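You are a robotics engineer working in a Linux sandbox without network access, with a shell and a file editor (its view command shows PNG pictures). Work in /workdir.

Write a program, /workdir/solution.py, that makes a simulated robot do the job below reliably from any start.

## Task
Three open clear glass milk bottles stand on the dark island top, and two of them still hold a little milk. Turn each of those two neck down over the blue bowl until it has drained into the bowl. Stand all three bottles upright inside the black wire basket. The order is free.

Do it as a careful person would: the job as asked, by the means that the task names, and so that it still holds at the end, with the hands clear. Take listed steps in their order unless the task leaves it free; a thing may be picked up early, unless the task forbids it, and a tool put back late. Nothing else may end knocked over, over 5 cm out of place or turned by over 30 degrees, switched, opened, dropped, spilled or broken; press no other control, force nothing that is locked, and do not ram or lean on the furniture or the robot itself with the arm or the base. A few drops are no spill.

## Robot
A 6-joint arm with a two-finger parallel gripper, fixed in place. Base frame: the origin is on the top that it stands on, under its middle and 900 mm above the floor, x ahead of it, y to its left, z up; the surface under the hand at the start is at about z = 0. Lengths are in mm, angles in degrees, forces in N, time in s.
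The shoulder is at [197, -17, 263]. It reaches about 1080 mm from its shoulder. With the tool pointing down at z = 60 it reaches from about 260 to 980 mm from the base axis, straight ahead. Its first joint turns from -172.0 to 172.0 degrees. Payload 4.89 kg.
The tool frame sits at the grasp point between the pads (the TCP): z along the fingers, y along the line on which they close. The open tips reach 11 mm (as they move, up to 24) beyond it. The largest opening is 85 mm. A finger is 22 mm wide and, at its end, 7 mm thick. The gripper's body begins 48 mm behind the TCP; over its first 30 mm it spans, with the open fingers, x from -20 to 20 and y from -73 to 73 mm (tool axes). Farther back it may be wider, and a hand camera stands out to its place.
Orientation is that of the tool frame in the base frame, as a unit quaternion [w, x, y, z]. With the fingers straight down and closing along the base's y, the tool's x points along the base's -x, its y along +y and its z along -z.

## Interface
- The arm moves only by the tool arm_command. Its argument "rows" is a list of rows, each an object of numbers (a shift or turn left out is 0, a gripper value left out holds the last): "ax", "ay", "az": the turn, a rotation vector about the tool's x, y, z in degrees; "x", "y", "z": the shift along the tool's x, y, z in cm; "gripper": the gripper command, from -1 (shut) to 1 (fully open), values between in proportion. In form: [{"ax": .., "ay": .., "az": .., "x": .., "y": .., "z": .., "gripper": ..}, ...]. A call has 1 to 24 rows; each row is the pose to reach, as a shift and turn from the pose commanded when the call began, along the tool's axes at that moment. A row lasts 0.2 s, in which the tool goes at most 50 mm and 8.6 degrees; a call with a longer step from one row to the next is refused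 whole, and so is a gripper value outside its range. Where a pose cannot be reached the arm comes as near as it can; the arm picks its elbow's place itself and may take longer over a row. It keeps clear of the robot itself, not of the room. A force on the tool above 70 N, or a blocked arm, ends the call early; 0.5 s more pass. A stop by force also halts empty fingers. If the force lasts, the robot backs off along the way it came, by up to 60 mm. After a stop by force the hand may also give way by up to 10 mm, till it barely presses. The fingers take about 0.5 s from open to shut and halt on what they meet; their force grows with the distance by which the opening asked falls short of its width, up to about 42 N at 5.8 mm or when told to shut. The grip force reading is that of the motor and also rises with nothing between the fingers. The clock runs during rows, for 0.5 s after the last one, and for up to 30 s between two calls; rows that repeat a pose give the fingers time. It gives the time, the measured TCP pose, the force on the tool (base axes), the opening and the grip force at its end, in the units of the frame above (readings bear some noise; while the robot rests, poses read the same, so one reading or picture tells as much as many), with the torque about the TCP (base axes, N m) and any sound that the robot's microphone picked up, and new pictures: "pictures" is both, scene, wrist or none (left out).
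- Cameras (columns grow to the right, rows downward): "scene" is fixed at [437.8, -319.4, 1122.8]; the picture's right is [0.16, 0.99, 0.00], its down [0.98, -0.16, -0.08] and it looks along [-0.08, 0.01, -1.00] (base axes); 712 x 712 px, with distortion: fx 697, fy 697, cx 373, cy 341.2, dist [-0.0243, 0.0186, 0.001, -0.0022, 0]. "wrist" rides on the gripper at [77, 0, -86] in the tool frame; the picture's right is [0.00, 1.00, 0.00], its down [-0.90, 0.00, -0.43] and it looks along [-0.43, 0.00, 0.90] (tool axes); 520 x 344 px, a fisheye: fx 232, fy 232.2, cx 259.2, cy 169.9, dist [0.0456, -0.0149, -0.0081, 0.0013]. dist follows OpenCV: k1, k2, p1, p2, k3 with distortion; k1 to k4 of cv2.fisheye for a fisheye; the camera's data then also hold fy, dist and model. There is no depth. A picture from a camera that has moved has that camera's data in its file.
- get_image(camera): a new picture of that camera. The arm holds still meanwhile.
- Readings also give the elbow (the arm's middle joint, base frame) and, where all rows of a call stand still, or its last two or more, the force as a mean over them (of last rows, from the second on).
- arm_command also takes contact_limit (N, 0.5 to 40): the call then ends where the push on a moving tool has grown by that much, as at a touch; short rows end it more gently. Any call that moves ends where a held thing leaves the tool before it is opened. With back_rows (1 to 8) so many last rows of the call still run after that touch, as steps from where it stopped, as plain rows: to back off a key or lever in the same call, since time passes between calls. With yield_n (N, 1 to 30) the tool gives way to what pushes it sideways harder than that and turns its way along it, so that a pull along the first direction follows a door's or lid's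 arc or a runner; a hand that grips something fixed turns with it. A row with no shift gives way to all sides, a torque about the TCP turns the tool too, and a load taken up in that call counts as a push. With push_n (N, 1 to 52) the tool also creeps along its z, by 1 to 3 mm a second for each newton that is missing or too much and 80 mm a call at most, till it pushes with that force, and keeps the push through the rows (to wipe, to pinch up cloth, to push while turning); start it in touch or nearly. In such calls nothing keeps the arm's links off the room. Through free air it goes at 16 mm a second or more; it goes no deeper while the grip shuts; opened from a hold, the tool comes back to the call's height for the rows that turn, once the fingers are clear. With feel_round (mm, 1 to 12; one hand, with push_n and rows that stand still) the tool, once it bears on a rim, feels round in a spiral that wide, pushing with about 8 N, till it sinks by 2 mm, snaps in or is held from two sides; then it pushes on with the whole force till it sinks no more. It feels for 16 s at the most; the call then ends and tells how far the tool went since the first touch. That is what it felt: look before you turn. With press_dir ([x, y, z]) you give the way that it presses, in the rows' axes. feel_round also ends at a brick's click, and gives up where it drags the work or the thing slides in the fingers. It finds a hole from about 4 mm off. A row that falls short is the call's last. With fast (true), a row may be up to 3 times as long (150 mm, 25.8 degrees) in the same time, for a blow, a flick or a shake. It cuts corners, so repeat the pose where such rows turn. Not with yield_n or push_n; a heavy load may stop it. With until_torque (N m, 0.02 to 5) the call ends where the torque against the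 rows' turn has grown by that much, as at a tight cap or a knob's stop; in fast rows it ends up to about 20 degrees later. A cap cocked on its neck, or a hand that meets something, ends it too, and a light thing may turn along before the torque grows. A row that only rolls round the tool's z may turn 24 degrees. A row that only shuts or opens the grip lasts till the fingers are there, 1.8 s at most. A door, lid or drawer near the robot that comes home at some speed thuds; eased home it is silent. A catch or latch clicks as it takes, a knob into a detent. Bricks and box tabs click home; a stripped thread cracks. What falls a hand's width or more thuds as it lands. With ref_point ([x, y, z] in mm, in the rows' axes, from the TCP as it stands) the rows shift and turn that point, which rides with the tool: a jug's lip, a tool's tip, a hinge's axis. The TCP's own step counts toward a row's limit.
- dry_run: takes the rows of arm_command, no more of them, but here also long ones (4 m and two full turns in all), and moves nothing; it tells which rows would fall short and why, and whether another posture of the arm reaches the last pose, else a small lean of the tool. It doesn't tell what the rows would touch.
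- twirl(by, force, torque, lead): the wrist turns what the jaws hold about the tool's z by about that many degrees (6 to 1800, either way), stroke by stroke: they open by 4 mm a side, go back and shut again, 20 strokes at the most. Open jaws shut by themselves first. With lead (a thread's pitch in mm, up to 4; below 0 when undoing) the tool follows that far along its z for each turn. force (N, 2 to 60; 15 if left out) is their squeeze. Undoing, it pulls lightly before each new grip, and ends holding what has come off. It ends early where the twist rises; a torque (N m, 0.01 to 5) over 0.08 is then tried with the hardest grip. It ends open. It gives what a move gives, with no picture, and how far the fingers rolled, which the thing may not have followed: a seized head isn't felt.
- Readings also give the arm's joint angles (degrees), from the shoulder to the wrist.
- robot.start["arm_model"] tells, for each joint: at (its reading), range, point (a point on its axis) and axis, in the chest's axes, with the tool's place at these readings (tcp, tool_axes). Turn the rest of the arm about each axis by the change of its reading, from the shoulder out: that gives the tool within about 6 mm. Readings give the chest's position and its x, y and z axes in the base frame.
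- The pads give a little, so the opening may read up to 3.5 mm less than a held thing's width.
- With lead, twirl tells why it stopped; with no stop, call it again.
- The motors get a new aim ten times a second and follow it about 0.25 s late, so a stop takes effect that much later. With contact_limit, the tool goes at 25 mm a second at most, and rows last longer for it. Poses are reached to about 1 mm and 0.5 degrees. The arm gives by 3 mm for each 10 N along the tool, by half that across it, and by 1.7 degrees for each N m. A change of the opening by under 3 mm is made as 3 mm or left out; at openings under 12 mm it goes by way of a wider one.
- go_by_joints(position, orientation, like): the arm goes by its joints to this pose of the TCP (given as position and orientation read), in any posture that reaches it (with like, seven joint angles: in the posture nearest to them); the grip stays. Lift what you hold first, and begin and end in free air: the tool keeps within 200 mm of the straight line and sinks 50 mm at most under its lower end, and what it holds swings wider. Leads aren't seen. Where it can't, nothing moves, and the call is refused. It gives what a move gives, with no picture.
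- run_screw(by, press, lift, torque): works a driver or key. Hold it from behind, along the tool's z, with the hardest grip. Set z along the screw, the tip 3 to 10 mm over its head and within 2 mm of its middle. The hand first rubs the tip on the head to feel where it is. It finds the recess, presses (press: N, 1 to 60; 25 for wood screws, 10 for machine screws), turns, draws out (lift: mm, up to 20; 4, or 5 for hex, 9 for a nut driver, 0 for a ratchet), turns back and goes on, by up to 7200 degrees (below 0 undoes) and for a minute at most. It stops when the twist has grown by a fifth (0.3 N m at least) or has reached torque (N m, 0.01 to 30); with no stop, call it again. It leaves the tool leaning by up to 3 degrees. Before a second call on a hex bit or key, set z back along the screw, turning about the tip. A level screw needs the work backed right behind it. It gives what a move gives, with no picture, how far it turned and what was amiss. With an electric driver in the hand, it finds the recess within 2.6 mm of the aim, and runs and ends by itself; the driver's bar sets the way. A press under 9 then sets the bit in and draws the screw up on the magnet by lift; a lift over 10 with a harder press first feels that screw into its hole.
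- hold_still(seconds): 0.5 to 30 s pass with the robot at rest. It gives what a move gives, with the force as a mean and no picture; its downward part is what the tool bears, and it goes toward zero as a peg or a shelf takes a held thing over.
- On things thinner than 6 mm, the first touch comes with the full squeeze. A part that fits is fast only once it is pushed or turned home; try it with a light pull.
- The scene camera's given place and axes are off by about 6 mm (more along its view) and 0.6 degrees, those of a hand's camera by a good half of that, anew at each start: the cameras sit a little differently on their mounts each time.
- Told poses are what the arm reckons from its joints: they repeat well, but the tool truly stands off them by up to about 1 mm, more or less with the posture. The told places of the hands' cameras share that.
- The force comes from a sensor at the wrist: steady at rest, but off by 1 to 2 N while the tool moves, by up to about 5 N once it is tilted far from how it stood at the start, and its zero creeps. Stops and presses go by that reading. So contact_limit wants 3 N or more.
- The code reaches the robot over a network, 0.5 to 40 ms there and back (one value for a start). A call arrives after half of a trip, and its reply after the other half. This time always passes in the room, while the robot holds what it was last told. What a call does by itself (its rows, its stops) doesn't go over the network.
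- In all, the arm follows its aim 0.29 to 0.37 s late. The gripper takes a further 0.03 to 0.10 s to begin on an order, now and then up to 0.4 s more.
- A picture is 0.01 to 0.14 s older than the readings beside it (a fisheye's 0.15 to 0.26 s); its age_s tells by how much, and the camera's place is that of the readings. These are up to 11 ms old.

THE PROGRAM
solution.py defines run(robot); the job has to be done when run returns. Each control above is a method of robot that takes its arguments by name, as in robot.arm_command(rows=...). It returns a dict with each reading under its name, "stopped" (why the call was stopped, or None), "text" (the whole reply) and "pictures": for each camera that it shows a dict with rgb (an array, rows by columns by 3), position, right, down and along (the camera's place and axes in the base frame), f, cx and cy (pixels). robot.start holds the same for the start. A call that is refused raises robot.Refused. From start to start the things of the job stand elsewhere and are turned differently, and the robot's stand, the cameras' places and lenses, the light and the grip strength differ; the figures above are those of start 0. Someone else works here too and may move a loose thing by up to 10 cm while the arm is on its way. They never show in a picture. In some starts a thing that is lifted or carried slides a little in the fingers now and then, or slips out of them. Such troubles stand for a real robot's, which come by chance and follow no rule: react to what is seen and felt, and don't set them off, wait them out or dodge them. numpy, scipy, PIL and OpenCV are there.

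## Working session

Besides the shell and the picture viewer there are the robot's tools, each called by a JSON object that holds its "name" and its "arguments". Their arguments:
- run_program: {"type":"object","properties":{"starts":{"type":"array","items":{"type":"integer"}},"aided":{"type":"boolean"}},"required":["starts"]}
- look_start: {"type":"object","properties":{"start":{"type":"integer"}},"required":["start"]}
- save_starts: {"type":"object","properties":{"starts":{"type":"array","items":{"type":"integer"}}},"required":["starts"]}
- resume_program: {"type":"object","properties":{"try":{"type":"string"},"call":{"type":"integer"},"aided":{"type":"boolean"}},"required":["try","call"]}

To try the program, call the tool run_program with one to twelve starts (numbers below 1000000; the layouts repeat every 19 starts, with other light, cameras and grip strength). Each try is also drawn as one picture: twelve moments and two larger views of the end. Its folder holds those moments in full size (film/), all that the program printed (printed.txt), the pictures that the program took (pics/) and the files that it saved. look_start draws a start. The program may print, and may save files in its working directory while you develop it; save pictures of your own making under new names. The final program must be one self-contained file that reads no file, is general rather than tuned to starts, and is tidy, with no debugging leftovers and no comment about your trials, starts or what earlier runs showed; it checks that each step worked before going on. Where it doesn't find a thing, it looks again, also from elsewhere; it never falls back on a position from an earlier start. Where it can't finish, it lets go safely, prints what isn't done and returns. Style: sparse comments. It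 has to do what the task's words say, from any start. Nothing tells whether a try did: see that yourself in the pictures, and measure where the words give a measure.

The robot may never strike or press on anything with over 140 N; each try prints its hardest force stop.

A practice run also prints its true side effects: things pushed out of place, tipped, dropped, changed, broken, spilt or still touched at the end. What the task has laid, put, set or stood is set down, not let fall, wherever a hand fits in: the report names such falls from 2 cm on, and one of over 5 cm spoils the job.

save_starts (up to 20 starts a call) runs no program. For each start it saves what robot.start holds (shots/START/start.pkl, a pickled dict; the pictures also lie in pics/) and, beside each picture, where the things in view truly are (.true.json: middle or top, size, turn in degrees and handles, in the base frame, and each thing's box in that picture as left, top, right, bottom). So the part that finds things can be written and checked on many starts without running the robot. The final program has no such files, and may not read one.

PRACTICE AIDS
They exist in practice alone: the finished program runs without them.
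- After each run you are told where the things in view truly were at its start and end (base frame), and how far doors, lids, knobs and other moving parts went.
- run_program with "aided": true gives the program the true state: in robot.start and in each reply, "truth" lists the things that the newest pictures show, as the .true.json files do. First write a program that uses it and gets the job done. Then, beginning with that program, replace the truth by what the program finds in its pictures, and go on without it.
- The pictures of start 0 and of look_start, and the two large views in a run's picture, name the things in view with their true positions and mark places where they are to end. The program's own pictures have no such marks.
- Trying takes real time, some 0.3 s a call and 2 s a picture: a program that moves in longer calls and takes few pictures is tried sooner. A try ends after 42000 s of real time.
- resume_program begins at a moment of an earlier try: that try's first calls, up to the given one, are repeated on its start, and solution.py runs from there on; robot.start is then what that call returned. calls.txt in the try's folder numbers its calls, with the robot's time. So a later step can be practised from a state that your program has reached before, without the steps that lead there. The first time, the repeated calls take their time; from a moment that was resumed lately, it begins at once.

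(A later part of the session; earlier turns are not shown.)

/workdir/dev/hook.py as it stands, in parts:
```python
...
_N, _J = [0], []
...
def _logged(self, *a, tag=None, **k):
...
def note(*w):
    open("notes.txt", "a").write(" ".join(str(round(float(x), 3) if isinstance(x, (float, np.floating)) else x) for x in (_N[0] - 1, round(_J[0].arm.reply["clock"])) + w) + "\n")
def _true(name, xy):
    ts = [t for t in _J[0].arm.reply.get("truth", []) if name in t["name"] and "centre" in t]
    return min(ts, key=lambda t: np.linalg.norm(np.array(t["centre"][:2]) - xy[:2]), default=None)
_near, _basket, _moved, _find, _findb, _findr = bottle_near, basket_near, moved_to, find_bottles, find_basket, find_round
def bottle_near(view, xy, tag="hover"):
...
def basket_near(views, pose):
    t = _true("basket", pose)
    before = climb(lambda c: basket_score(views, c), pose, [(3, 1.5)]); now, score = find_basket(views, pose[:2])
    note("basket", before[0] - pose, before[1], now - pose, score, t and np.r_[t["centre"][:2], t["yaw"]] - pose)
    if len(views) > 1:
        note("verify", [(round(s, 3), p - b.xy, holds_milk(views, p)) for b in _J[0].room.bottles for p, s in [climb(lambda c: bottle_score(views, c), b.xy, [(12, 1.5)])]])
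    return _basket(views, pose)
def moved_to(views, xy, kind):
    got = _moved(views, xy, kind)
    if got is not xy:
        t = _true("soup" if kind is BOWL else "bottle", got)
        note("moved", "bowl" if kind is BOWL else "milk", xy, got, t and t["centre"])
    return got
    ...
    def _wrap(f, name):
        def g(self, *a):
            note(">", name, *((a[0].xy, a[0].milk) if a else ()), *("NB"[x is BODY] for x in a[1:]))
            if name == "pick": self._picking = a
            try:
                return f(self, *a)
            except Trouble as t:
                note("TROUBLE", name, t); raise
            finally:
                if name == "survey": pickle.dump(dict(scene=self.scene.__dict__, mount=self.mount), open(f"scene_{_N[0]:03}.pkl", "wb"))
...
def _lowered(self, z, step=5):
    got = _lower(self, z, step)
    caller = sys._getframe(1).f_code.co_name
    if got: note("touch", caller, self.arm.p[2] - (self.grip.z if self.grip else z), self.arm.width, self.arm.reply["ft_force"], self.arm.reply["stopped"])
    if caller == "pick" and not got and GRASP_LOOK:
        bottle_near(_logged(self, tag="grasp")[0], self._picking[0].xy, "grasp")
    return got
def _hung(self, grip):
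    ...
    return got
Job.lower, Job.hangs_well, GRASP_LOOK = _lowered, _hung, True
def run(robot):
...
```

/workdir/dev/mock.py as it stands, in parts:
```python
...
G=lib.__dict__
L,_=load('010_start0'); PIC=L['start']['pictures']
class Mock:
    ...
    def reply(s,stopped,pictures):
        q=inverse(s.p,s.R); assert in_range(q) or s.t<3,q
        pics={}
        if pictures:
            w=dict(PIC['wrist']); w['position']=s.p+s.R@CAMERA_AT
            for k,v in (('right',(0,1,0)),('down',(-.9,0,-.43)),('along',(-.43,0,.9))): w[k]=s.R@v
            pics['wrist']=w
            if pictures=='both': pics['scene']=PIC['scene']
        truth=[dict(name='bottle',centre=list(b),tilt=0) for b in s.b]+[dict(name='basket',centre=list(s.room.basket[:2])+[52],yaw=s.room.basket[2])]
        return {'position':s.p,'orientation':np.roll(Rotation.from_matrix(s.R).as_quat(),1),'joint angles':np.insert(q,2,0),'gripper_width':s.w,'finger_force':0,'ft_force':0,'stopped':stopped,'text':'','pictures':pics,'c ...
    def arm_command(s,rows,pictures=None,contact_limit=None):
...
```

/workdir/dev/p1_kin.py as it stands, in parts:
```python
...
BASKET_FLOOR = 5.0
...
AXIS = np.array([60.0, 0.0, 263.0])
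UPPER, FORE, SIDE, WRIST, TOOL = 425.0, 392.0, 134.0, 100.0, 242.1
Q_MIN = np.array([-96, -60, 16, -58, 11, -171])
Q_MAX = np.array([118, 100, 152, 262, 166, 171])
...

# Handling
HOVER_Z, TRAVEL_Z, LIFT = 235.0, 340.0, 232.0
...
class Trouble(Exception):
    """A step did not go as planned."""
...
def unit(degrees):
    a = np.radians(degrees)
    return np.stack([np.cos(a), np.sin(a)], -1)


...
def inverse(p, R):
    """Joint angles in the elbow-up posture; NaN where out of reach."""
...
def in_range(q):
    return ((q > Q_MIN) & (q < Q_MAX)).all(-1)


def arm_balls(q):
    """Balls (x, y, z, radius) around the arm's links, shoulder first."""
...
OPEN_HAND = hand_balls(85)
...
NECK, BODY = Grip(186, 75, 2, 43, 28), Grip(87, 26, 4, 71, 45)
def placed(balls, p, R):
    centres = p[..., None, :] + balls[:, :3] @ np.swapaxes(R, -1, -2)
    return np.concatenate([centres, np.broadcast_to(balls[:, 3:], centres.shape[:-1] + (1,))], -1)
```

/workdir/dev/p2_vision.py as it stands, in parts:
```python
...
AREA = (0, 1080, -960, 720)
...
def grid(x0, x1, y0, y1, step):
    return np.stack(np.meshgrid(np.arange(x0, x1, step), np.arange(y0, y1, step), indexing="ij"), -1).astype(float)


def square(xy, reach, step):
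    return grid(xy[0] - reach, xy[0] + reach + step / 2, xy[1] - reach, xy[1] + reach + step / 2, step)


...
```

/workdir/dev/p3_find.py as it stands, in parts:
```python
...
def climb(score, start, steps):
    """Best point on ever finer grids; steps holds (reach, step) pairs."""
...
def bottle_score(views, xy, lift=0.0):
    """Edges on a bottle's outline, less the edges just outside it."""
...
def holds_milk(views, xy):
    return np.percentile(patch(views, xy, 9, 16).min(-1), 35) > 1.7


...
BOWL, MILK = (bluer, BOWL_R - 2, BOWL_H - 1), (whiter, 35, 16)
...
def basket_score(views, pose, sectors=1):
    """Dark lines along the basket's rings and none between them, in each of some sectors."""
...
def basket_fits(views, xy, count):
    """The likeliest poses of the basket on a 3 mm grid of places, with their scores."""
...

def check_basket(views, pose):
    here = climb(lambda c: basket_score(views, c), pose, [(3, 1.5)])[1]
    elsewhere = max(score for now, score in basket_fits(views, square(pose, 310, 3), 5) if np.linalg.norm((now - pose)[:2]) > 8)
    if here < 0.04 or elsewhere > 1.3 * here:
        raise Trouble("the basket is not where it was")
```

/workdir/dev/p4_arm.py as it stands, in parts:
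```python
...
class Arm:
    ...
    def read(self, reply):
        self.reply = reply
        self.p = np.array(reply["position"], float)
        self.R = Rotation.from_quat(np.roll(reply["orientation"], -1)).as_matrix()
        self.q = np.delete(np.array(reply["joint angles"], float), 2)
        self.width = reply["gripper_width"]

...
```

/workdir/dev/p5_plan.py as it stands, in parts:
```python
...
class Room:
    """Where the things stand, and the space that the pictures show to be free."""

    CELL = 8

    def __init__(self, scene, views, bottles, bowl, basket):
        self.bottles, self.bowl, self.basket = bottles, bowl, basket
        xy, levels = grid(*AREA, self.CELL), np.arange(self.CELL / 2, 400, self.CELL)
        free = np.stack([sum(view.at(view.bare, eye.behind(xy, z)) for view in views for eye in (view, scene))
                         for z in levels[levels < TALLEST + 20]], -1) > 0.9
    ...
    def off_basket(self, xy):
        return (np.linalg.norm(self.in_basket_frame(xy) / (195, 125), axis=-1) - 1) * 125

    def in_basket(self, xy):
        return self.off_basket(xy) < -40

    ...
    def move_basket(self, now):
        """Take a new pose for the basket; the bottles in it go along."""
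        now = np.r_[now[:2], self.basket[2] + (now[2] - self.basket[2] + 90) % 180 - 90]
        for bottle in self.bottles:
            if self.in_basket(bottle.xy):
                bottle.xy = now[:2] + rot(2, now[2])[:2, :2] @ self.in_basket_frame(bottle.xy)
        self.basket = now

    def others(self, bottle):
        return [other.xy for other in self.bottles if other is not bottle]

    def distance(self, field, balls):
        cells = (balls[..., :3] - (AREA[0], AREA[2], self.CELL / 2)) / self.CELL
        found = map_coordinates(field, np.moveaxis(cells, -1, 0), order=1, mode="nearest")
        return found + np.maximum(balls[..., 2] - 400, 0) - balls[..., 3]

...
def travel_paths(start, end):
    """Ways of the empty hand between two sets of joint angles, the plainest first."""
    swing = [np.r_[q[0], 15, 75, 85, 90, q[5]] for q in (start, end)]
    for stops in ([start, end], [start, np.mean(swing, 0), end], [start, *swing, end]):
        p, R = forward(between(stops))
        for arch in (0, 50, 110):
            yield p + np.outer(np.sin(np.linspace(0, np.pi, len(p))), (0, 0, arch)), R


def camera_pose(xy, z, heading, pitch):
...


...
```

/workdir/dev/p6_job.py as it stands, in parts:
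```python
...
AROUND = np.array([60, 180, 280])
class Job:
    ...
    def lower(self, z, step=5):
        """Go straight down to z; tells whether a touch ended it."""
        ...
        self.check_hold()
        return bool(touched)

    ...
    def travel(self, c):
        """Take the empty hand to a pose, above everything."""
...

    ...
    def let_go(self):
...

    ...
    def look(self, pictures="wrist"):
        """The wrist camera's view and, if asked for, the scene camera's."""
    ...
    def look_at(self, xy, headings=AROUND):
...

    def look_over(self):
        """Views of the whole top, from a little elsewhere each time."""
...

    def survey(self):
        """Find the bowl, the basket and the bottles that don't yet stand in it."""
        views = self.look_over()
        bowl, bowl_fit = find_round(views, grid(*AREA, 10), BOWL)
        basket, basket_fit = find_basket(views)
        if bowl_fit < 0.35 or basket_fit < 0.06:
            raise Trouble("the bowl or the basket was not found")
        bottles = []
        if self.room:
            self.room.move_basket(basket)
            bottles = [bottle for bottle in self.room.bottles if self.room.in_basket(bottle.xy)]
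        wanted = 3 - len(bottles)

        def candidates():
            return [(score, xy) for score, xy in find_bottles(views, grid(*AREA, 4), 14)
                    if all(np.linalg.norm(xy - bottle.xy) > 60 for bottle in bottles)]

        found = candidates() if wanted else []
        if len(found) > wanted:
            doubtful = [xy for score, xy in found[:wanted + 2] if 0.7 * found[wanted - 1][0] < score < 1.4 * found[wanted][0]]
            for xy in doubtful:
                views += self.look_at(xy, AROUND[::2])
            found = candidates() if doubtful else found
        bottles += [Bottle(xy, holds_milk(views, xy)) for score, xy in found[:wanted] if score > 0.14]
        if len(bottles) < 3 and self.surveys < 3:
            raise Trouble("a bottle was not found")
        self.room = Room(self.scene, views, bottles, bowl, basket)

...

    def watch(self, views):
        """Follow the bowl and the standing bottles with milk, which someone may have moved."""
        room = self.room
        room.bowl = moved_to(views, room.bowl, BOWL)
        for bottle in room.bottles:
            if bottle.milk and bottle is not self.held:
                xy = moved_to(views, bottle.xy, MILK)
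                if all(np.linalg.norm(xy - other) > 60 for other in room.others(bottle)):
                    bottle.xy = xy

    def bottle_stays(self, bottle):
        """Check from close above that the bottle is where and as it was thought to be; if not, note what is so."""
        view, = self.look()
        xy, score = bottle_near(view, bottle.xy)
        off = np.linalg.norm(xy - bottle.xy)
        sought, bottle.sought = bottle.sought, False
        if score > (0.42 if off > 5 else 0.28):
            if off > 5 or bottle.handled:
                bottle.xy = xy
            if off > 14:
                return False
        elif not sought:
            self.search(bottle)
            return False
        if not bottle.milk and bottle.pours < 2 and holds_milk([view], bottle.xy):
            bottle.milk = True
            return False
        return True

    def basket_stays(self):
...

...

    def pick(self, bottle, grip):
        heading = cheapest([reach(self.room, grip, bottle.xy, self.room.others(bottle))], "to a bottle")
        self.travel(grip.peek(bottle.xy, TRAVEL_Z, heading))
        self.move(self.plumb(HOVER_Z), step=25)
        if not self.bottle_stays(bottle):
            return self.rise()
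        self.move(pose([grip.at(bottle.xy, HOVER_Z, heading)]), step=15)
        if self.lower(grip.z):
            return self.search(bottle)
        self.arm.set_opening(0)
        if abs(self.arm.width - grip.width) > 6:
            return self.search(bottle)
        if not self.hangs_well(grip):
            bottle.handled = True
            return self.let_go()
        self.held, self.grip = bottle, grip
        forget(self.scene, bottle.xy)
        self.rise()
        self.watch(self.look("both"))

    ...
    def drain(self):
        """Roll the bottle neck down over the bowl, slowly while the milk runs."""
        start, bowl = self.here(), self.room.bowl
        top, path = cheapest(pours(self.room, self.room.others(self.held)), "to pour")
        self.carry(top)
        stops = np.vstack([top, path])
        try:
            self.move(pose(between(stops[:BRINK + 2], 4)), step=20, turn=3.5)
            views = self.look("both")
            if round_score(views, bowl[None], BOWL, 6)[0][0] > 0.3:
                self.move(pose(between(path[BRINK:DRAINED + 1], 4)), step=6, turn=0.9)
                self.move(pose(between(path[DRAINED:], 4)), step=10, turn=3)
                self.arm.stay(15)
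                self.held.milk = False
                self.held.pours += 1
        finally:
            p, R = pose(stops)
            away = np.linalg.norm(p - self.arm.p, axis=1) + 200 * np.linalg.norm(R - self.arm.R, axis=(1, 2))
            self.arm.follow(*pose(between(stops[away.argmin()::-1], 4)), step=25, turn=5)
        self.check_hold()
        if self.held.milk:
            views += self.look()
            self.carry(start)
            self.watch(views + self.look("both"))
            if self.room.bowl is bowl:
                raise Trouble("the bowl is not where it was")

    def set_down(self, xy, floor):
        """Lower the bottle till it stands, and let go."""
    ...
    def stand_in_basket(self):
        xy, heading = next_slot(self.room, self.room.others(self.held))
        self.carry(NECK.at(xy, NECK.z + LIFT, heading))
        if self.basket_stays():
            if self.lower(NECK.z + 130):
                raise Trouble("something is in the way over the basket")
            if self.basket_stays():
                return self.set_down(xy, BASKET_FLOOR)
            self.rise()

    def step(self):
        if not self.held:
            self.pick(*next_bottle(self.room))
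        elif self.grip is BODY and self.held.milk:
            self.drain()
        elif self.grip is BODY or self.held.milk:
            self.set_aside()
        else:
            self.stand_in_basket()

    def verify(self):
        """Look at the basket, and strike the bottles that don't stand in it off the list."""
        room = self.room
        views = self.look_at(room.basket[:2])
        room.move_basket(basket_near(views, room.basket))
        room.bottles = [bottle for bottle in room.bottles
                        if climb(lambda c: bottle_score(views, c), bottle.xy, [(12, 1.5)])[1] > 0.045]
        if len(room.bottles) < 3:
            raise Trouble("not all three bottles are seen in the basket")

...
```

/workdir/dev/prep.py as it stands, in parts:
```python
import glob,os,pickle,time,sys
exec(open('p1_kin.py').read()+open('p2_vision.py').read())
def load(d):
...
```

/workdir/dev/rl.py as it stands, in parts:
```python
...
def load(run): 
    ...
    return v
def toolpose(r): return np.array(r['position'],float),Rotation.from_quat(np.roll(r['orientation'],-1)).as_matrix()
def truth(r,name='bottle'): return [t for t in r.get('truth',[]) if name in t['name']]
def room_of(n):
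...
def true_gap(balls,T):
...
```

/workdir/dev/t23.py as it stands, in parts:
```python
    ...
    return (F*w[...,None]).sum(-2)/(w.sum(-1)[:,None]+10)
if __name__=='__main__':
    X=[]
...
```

```bash
cd /workdir/dev; python - <<'E'
s=open('p5_plan.py').read()
s=s.replace('''    swing = [np.r_[q[0], 15, 75, 85, 90, q[5]] for q in (start, end)]
    for stops in ([start, end], [start, np.mean(swing, 0), end], [start, *swing, end]):
''','''    swing, past_post = ([np.r_[q[0] - aside, 15, 75, 85, 90, q[5]] for q in (start, end)] for aside in (0, 30))
    for stops in ([start, end], [start, np.mean(swing, 0), end], [start, *swing, end], [start, *past_post, end]):
''')
open('p5_plan.py','w').write(s)
s=open('p1_kin.py').read(); open('p1_kin.py','w').write(s.replace('[-96, -60,','[-96, -50,'))

s=open('p6_job.py').read()
a=s.index('    def survey(self):'); b=s.index('    def watch(self')
s=s[:a]+'''    def bottles_in(self, views, xy, count, known):
        return [bottle for bottle in find_bottles(views, xy, count)
                if all(np.linalg.norm(bottle.xy - other) > 60 for other in known)]

    def survey(self):
        """Find the bowl, the basket and the bottles that don't yet stand in it."""
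        views = self.look_over()
        bowl, bowl_fit = find_round(views, grid(*AREA, 10), BOWL)
        basket, basket_fit = find_basket(views)
        if basket_fit < 0.06:
            views += self.look_at(basket[:2])
            basket, basket_fit = find_basket(views)
        if bowl_fit < 0.35 or basket_fit < 0.035:
            raise Trouble("the bowl or the basket was not found")
        stood = []
        if self.room:
            self.room.move_basket(basket)
            stood = [bottle for bottle in self.room.bottles if self.room.in_basket(bottle.xy)]
        bottles = stood + self.choose_bottles(views, [bottle.xy for bottle in stood])
        if len(bottles) < 3 and self.surveys < 3:
            raise Trouble("a bottle was not found")
        self.room = Room(self.scene, views, bottles, bowl, basket)

    def choose_bottles(self, views, known):
        """The bottles besides the known ones, after a closer look at doubtful places."""
        wanted = 3 - len(known)
        found = self.bottles_in(views, grid(*AREA, 4), 16, known)
        if 0 < wanted < len(found):
            low, high = 0.7 * found[wanted - 1].score, max(1.4 * found[wanted].score, 0.16)
            doubtful = [bottle for bottle in found[:wanted + 2] if low < bottle.score < high]
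            for bottle in doubtful:
                views += self.look_at(bottle.xy, AROUND[::2])
            if doubtful:
                found = self.bottles_in(views, grid(*AREA, 4), 16, known)
        return [bottle for bottle in found[:wanted] if bottle.score > 0.14]

    def search(self, bottle):
        """Look from all sides for a bottle that is not where it was."""
        self.let_go()
        found = self.bottles_in(self.look_at(bottle.xy), square(bottle.xy, 128, 4), 8, self.room.others(bottle))
        found = [other for other in found if other.score > 0.125 and other.milk >= bottle.milk]
        if not found:
            raise Trouble("a bottle is not where it was")
        bottle.xy, bottle.milk, bottle.sought = found[0].xy, found[0].milk and bottle.pours < 2, True

'''+s[b:]
a=s.index('    def bottle_stays'); b=s.index('    # Handling')
s=s[:a]+'''    def bottle_stays(self, bottle):
        """Check from close above that the bottle is where and as it was thought to be; if not, note what is so."""
        xy, score, milk = bottle_near(self.look()[0], bottle.xy)
        off = np.linalg.norm(xy - bottle.xy)
        if score < (0.42 if off > 5 else 0.28) or milk < bottle.milk:
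            self.search(bottle)
            return False
        if off > 5 or bottle.handled:
            bottle.xy = xy
        if milk > bottle.milk and bottle.pours < 2:
            bottle.milk = True
            return False
        return off < 14

    def between_fingers(self, bottle):
        xy, score, milk = bottle_near(self.look()[0], bottle.xy)
        return milk >= bottle.milk and (score < 0.45 or np.linalg.norm(xy - bottle.xy) < 8)

'''+s[b:]
s=s.replace('''    def pick(self, bottle, grip):
''','''    def pick(self, bottle, grip):
        just_seen, bottle.sought = bottle.sought, False
''')
s=s.replace("        if not self.bottle_stays(bottle):\n","        if not (just_seen or self.bottle_stays(bottle)):\n")
s=s.replace("        if self.lower(grip.z):\n","        if self.lower(grip.z) or not (just_seen or self.between_fingers(bottle)):\n")
a=s.index('        if self.basket_stays():'); b=s.index('    def step(')
s=s[:a]+'''        check_basket(self.look(), self.room.basket)
        if self.lower(NECK.z + 130):
            raise Trouble("something is in the way over the basket")
        check_basket(self.look(), self.room.basket)
        self.set_down(xy, BASKET_FLOOR)

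'''+s[b:]
s=s.replace("        room.move_basket(basket_near(views, room.basket))\n","        check_basket(views, room.basket)\n")
open('p6_job.py','w').write(s)

s=open('hook.py').read()
a=s.index('_near, _basket'); b=s.index('def moved_to')
s=s[:a]+'''_near, _basket, _moved, _find, _findb, _findr = bottle_near, check_basket, moved_to, find_bottles, find_basket, find_round
def bottle_near(view, xy):
    got, score, milk = _near(view, xy); t = _true("bottle", xy)
    note({"bottle_stays": "hover"}.get(sys._getframe(1).f_code.co_name, "grasp"), "shift", got - xy, score, milk, t and ("err", got - t["centre"][:2], t["tilt"]))
    return got, score, milk
def find_bottles(views, xy, count):
    found = _find(views, xy, count)
    note("found", len(views), [(round(float(b.score), 2), b.xy, "M" * b.milk) for b in found[:5]])
    return found
def find_basket(views):
    got = _findb(views)
    note("basket found", *got)
    return got
def find_round(views, xy, kind):
    got = _findr(views, xy, kind)
    if len(views) > 8: note("bowl found", *got)
    return got
def check_basket(views, pose):
    here = climb(lambda c: basket_score(views, c), pose, [(3, 1.5)])[1]
    note("basket", here, max(score for now, score in basket_fits(views, square(pose, 310, 3), 5) if np.linalg.norm((now - pose)[:2]) > 8) / here)
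    if len(views) > 1:
        note("verify", [(round(s, 3), p - b.xy, holds_milk(views, p)) for b in _J[0].room.bottles for p, s in [climb(lambda c: bottle_score(views, c), b.xy, [(12, 1.5)])]])
    return _basket(views, pose)
'''+s[b:]
s=s.replace('''    if caller == "pick" and not got and GRASP_LOOK:
        bottle_near(_logged(self, tag="grasp")[0], self._picking[0].xy, "grasp")
''','').replace(', self.arm.reply["stopped"])',', self.arm.reply["stopped"][:17])').replace('Job.lower, Job.hangs_well, GRASP_LOOK = _lowered, _hung, True','Job.lower, Job.hangs_well = _lowered, _hung').replace('            if name == "pick": self._picking = a\n','')
open('hook.py','w').write(s)
E
cat > stress.py <<'E'
"""planner stress test: whole state machine, kinematic robot, no vision; things displaced at random"""
from rl import *
import lib, io, contextlib
G=lib.__dict__
L,_=load('010_start0'); PIC=L['start']['pictures']; P0=toolpose(L['start']); del L
class Mock:
    class Refused(Exception): pass
    def __init__(s,room,T):
        s.room=room; s.b=[np.r_[b.xy,95.] for b in room.bottles]; s.hold=None; s.w=85; s.t=0; s.T=T; s.gap=99
        s.p,s.R=P0; s.start=s.reply(None); s.start['pictures']=PIC
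    def reply(s,stopped):
        q=inverse(s.p,s.R); assert in_range(q) or s.t<3,q
        return {'position':s.p,'orientation':np.roll(Rotation.from_matrix(s.R).as_quat(),1),'joint angles':np.insert(q,2,0),'gripper_width':s.w,'stopped':stopped,'text':''}
    def arm_command(s,rows,pictures=None,contact_limit=None):
        assert 1<=len(rows)<=24; p0,R0=s.p,s.R; stopped=None
        for r in rows:
            p=p0+10*R0@[r['x'],r['y'],r['z']]; R=R0@Rotation.from_rotvec([r['ax'],r['ay'],r['az']],degrees=True).as_matrix()
            assert np.linalg.norm(p-s.p)<=50 and np.degrees(Rotation.from_matrix(s.R.T@R).magnitude())<=8.6
            s.p,s.R=p,R; s.t+=.2
            if r['gripper']>0: s.hold=None; s.w=85
            elif s.hold is None:
                i=np.argmin([np.linalg.norm(b[:2]-p[:2]) for b in s.b]); s.hold=i,(s.b[i]-p)@R; s.w=43 if p[2]>150 else 71
            hand={85:OPEN_HAND,43:NECK.balls,71:BODY.balls}[s.w]
            s.gap=min(s.gap,true_gap(np.vstack([arm_balls(inverse(p,R))[19:],placed(hand,p,R)]),s.T))
            if s.hold:
                s.b[s.hold[0]]=b=p+R@s.hold[1]
                if contact_limit and b[2]<95+5*s.room.in_basket(b[:2]): stopped='touch'; break
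        return s.reply(stopped)
def trial(n,seed):
    room,T=room_of(n); rng=np.random.default_rng(seed); what='-'
    if seed:
        k=rng.integers(4)
        for _ in range(200):
            d=rng.uniform(30,100)*unit(rng.uniform(0,360)); xy=(room.bowl if k==3 else room.bottles[k].xy)+d; r=75 if k==3 else 42
            o=[b.xy for i,b in enumerate(room.bottles) if i!=k]
            if true_gap(np.array([[*xy,20,r]]),T)>8 and min(np.linalg.norm(xy-q) for q in o)>r+45 and (k==3 or np.linalg.norm(xy-room.bowl)>r+80) and room.off_basket(xy)>r and room.distance(room.sure,np.array([[*xy,60,r]]))[0]>0:
                what=f'{k}{d}'
                if k==3: room.bowl=xy
                else: room.bottles[k].xy=xy
                break
    m=Mock(room,T); log=[]
    def sv(self):
        self.room=room; self.travel(camera_pose(AXIS[:2]+600*unit(-82),450,-82+180,64.5))
    J=G['Job']; J.survey=sv; J.look=lambda s,*a:[None]; J.watch=lambda s,v:None; J.bottle_stays=J.between_fingers=lambda s,b:True
    G['check_basket']=G['forget']=lambda *a:None; G['round_score']=lambda v,xy,k,w:(np.ones(1),np.ones(1)); J.verify=lambda s:s.look_at(room.basket[:2]) and None
    out=io.StringIO()
    with contextlib.redirect_stdout(out): G['run'](m)
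    print(n,seed,what,'t %d gap %d'%(m.t,m.gap),'in',sum(room.in_basket(b[:2]) for b in m.b),list(dict.fromkeys(out.getvalue().splitlines())) or '',flush=True)
if __name__=='__main__':
    for seed in range(int(sys.argv[1]),int(sys.argv[2])):
        for n in (map(int,sys.argv[3:]) if sys.argv[3:] else range(19,38)): trial(n,seed and seed*100+n)
E
export OMP_NUM_THREADS=1 OPENBLAS_NUM_THREADS=1; (timeout 550 python stress.py 0 2 > o1.txt 2>&1 & timeout 550 python stress.py 2 4 > o2.txt 2>&1; wait); cat o1.txt o2.txt
```

```text
19 0 - t 2 gap 99 in 0 ['Looking afresh: there is no free way for the arm.', 'Not done: 3 of the bottles are not in the basket, 2 hold milk and 0 were not found.']
20 0 - t 2 gap 99 in 0 ['Looking afresh: there is no free way for the arm.', 'Not done: 3 of the bottles are not in the basket, 2 hold milk and 0 were not found.']
21 0 - t 2 gap 99 in 0 ['Looking afresh: there is no free way for the arm.', 'Not done: 3 of the bottles are not in the basket, 2 hold milk and 0 were not found.']
22 0 - t 2 gap 99 in 0 ['Looking afresh: there is no free way for the arm.', 'Not done: 3 of the bottles are not in the basket, 2 hold milk and 0 were not found.']
23 0 - t 2 gap 99 in 0 ['Looking afresh: there is no free way for the arm.', 'Not done: 3 of the bottles are not in the basket, 2 hold milk and 0 were not found.']
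24 0 - t 2 gap 99 in 0 ['Looking afresh: there is no free way for the arm.', 'Not done: 3 of the bottles are not in the basket, 2 hold milk and 0 were not found.']
25 0 - t 2 gap 99 in 0 ['Looking afresh: there is no free way for the arm.', 'Not done: 3 of the bottles are not in the basket, 2 hold milk and 0 were not found.']
26 0 - t 2 gap 99 in 0 ['Looking afresh: there is no free way for the arm.', 'Not done: 3 of the bottles are not in the basket, 2 hold milk and 0 were not found.']
27 0 - t 2 gap 99 in 0 ['Looking afresh: there is no free way for the arm.', 'Not done: 3 of the bottles are not in the basket, 2 hold milk and 0 were not found.']
28 0 - t 2 gap 99 in 0 ['Looking afresh: there is no free way for the arm.', 'Not done: 3 of the bottles are not in the basket, 2 hold milk and 0 were not found.']
29 0 - t 2 gap 99 in 0 ['Looking afresh: there is no free way for the arm.', 'Not done: 3 of the bottles are not in the basket, 2 hold milk and 0 were not found.']
30 0 - t 2 gap 99 in 0 ['Looking afresh: there is no free way for the arm.', 'Not done: 3 of the bottles are not in the basket, 2 hold milk and 0 were not found.']
31 0 - t 2 gap 99 in 0 ['Looking afresh: there is no free way for the arm.', 'Not done: 3 of the bottles are not in the basket, 2 hold milk and 0 were not found.']
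32 0 - t 2 gap 99 in 0 ['Looking afresh: there is no free way for the arm.', 'Not done: 3 of the bottles are not in the basket, 2 hold milk and 0 were not found.']
33 0 - t 2 gap 99 in 0 ['Looking afresh: there is no free way for the arm.', 'Not done: 3 of the bottles are not in the basket, 2 hold milk and 0 were not found.']
34 0 - t 2 gap 99 in 0 ['Looking afresh: there is no free way for the arm.', 'Not done: 3 of the bottles are not in the basket, 2 hold milk and 0 were not found.']
35 0 - t 2 gap 99 in 0 ['Looking afresh: there is no free way for the arm.', 'Not done: 3 of the bottles are not in the basket, 2 hold milk and 0 were not found.']
36 0 - t 2 gap 99 in 0 ['Looking afresh: there is no free way for the arm.', 'Not done: 3 of the bottles are not in the basket, 2 hold milk and 0 were not found.']
37 0 - t 2 gap 99 in 0 ['Looking afresh: there is no free way for the arm.', 'Not done: 3 of the bottles are not in the basket, 2 hold milk and 0 were not found.']
19 119 1[  1.7 -40. ] t 2 gap 99 in 0 ['Looking afresh: there is no free way for the arm.', 'Not done: 3 of the bottles are not in the basket, 2 hold milk and 0 were not found.']
20 120 1[-0.2 34. ] t 2 gap 99 in 0 ['Looking afresh: there is no free way for the arm.', 'Not done: 3 of the bottles are not in the basket, 2 hold milk and 0 were not found.']
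21 121 1[ 22.9 -45.4] t 2 gap 99 in 0 ['Looking afresh: there is no free way for the arm.', 'Not done: 3 of the bottles are not in the basket, 2 hold milk and 0 were not found.']
22 122 - t 2 gap 99 in 0 ['Looking afresh: there is no free way for the arm.', 'Not done: 3 of the bottles are not in the basket, 2 hold milk and 0 were not found.']
23 123 0[-92.   -7.5] t 2 gap 99 in 0 ['Looking afresh: there is no free way for the arm.', 'Not done: 3 of the bottles are not in the basket, 2 hold milk and 0 were not found.']
24 124 - t 2 gap 99 in 0 ['Looking afresh: there is no free way for the arm.', 'Not done: 3 of the bottles are not in the basket, 2 hold milk and 0 were not found.']
25 125 1[-49.8  41.1] t 2 gap 99 in 0 ['Looking afresh: there is no free way for the arm.', 'Not done: 3 of the bottles are not in the basket, 2 hold milk and 0 were not found.']
26 126 1[ 15.2 -33.9] t 2 gap 99 in 0 ['Looking afresh: there is no free way for the arm.', 'Not done: 3 of the bottles are not in the basket, 2 hold milk and 0 were not found.']
27 127 2[-44.7 -26.5] t 2 gap 99 in 0 ['Looking afresh: there is no free way for the arm.', 'Not done: 3 of the bottles are not in the basket, 2 hold milk and 0 were not found.']
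28 128 2[-57.6  25.6] t 2 gap 99 in 0 ['Looking afresh: there is no free way for the arm.', 'Not done: 3 of the bottles are not in the basket, 2 hold milk and 0 were not found.']
29 129 2[ 37.2 -27.7] t 2 gap 99 in 0 ['Looking afresh: there is no free way for the arm.', 'Not done: 3 of the bottles are not in the basket, 2 hold milk and 0 were not found.']
30 130 2[-12.2  33.3] t 2 gap 99 in 0 ['Looking afresh: there is no free way for the arm.', 'Not done: 3 of the bottles are not in the basket, 2 hold milk and 0 were not found.']
31 131 1[-70.6 -14.5] t 2 gap 99 in 0 ['Looking afresh: there is no free way for the arm.', 'Not done: 3 of the bottles are not in the basket, 2 hold milk and 0 were not found.']
32 132 - t 2 gap 99 in 0 ['Looking afresh: there is no free way for the arm.', 'Not done: 3 of the bottles are not in the basket, 2 hold milk and 0 were not found.']
33 133 2[-45.5 -29.3] t 2 gap 99 in 0 ['Looking afresh: there is no free way for the arm.', 'Not done: 3 of the bottles are not in the basket, 2 hold milk and 0 were not found.']
34 134 - t 2 gap 99 in 0 ['Looking afresh: there is no free way for the arm.', 'Not done: 3 of the bottles are not in the basket, 2 hold milk and 0 were not found.']
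35 135 1[ 40.3 -29. ] t 2 gap 99 in 0 ['Looking afresh: there is no free way for the arm.', 'Not done: 3 of the bottles are not in the basket, 2 hold milk and 0 were not found.']
36 136 - t 2 gap 99 in 0 ['Looking afresh: there is no free way for the arm.', 'Not done: 3 of the bottles are not in the basket, 2 hold milk and 0 were not found.']
37 137 1[-44.2  21.8] t 2 gap 99 in 0 ['Looking afresh: there is no free way for the arm.', 'Not done: 3 of the bottles are not in the basket, 2 hold milk and 0 were not found.']
19 219 0[ 19.3 -46.7] t 2 gap 99 in 0 ['Looking afresh: there is no free way for the arm.', 'Not done: 3 of the bottles are not in the basket, 2 hold milk and 0 were not found.']
20 220 - t 2 gap 99 in 0 ['Looking afresh: there is no free way for the arm.', 'Not done: 3 of the bottles are not in the basket, 2 hold milk and 0 were not found.']
21 221 1[ 39.6 -27.8] t 2 gap 99 in 0 ['Looking afresh: there is no free way for the arm.', 'Not done: 3 of the bottles are not in the basket, 2 hold milk and 0 were not found.']
22 222 1[-13.8 -78. ] t 2 gap 99 in 0 ['Looking afresh: there is no free way for the arm.', 'Not done: 3 of the bottles are not in the basket, 2 hold milk and 0 were not found.']
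23 223 1[-35.3  26.7] t 2 gap 99 in 0 ['Looking afresh: there is no free way for the arm.', 'Not done: 3 of the bottles are not in the basket, 2 hold milk and 0 were not found.']
24 224 - t 2 gap 99 in 0 ['Looking afresh: there is no free way for the arm.', 'Not done: 3 of the bottles are not in the basket, 2 hold milk and 0 were not found.']
25 225 - t 2 gap 99 in 0 ['Looking afresh: there is no free way for the arm.', 'Not done: 3 of the bottles are not in the basket, 2 hold milk and 0 were not found.']
26 226 - t 2 gap 99 in 0 ['Looking afresh: there is no free way for the arm.', 'Not done: 3 of the bottles are not in the basket, 2 hold milk and 0 were not found.']
27 227 1[29.8 57. ] t 2 gap 99 in 0 ['Looking afresh: there is no free way for the arm.', 'Not done: 3 of the bottles are not in the basket, 2 hold milk and 0 were not found.']
28 228 2[-61.6  -0.3] t 2 gap 99 in 0 ['Looking afresh: there is no free way for the arm.', 'Not done: 3 of the bottles are not in the basket, 2 hold milk and 0 were not found.']
29 229 2[94.1  3.7] t 2 gap 99 in 0 ['Looking afresh: there is no free way for the arm.', 'Not done: 3 of the bottles are not in the basket, 2 hold milk and 0 were not found.']
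30 230 2[-80.9  57.9] t 2 gap 99 in 0 ['Looking afresh: there is no free way for the arm.', 'Not done: 3 of the bottles are not in the basket, 2 hold milk and 0 were not found.']
31 231 0[51.4 75. ] t 2 gap 99 in 0 ['Looking afresh: there is no free way for the arm.', 'Not done: 3 of the bottles are not in the basket, 2 hold milk and 0 were not found.']
32 232 2[-72.8 -24.3] t 2 gap 99 in 0 ['Looking afresh: there is no free way for the arm.', 'Not done: 3 of the bottles are not in the basket, 2 hold milk and 0 were not found.']
33 233 0[13.9 54.6] t 2 gap 99 in 0 ['Looking afresh: there is no free way for the arm.', 'Not done: 3 of the bottles are not in the basket, 2 hold milk and 0 were not found.']
34 234 1[-12.2  60.3] t 2 gap 99 in 0 ['Looking afresh: there is no free way for the arm.', 'Not done: 3 of the bottles are not in the basket, 2 hold milk and 0 were not found.']
35 235 2[-40.2 -37.7] t 2 gap 99 in 0 ['Looking afresh: there is no free way for the arm.', 'Not done: 3 of the bottles are not in the basket, 2 hold milk and 0 were not found.']
36 236 2[-65.8  48. ] t 2 gap 99 in 0 ['Looking afresh: there is no free way for the arm.', 'Not done: 3 of the bottles are not in the basket, 2 hold milk and 0 were not found.']
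37 237 - t 2 gap 99 in 0 ['Looking afresh: there is no free way for the arm.', 'Not done: 3 of the bottles are not in the basket, 2 hold milk and 0 were not found.']
19 319 - t 2 gap 99 in 0 ['Looking afresh: there is no free way for the arm.', 'Not done: 3 of the bottles are not in the basket, 2 hold milk and 0 were not found.']
20 320 1[23.4 75.4] t 2 gap 99 in 0 ['Looking afresh: there is no free way for the arm.', 'Not done: 3 of the bottles are not in the basket, 2 hold milk and 0 were not found.']
21 321 1[-93.1   9.7] t 2 gap 99 in 0 ['Looking afresh: there is no free way for the arm.', 'Not done: 3 of the bottles are not in the basket, 2 hold milk and 0 were not found.']
22 322 0[-10.1  62.5] t 2 gap 99 in 0 ['Looking afresh: there is no free way for the arm.', 'Not done: 3 of the bottles are not in the basket, 2 hold milk and 0 were not found.']
23 323 - t 2 gap 99 in 0 ['Looking afresh: there is no free way for the arm.', 'Not done: 3 of the bottles are not in the basket, 2 hold milk and 0 were not found.']
24 324 1[-67.2 -26.3] t 2 gap 99 in 0 ['Looking afresh: there is no free way for the arm.', 'Not done: 3 of the bottles are not in the basket, 2 hold milk and 0 were not found.']
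25 325 0[-33.1 -45.9] t 2 gap 99 in 0 ['Looking afresh: there is no free way for the arm.', 'Not done: 3 of the bottles are not in the basket, 2 hold milk and 0 were not found.']
26 326 0[-88.2  35.6] t 2 gap 99 in 0 ['Looking afresh: there is no free way for the arm.', 'Not done: 3 of the bottles are not in the basket, 2 hold milk and 0 were not found.']
27 327 1[-39.4 -23.2] t 2 gap 99 in 0 ['Looking afresh: there is no free way for the arm.', 'Not done: 3 of the bottles are not in the basket, 2 hold milk and 0 were not found.']
28 328 1[  7.1 -56.5] t 2 gap 99 in 0 ['Looking afresh: there is no free way for the arm.', 'Not done: 3 of the bottles are not in the basket, 2 hold milk and 0 were not found.']
29 329 2[17.8 45.3] t 2 gap 99 in 0 ['Looking afresh: there is no free way for the arm.', 'Not done: 3 of the bottles are not in the basket, 2 hold milk and 0 were not found.']
30 330 2[ 30.1 -39.1] t 2 gap 99 in 0 ['Looking afresh: there is no free way for the arm.', 'Not done: 3 of the bottles are not in the basket, 2 hold milk and 0 were not found.']
31 331 0[-1.  54.1] t 2 gap 99 in 0 ['Looking afresh: there is no free way for the arm.', 'Not done: 3 of the bottles are not in the basket, 2 hold milk and 0 were not found.']
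32 332 1[-23.1  80.2] t 2 gap 99 in 0 ['Looking afresh: there is no free way for the arm.', 'Not done: 3 of the bottles are not in the basket, 2 hold milk and 0 were not found.']
33 333 1[ 85.  -15.6] t 2 gap 99 in 0 ['Looking afresh: there is no free way for the arm.', 'Not done: 3 of the bottles are not in the basket, 2 hold milk and 0 were not found.']
34 334 2[55. 19.] t 2 gap 99 in 0 ['Looking afresh: there is no free way for the arm.', 'Not done: 3 of the bottles are not in the basket, 2 hold milk and 0 were not found.']
35 335 0[ 4.3 62.4] t 2 gap 99 in 0 ['Looking afresh: there is no free way for the arm.', 'Not done: 3 of the bottles are not in the basket, 2 hold milk and 0 were not found.']
36 336 1[ 51.6 -12.3] t 2 gap 99 in 0 ['Looking afresh: there is no free way for the arm.', 'Not done: 3 of the bottles are not in the basket, 2 hold milk and 0 were not found.']
37 337 1[  8.5 -49.7] t 2 gap 99 in 0 ['Looking afresh: there is no free way for the arm.', 'Not done: 3 of the bottles are not in the basket, 2 hold milk and 0 were not found.']
```

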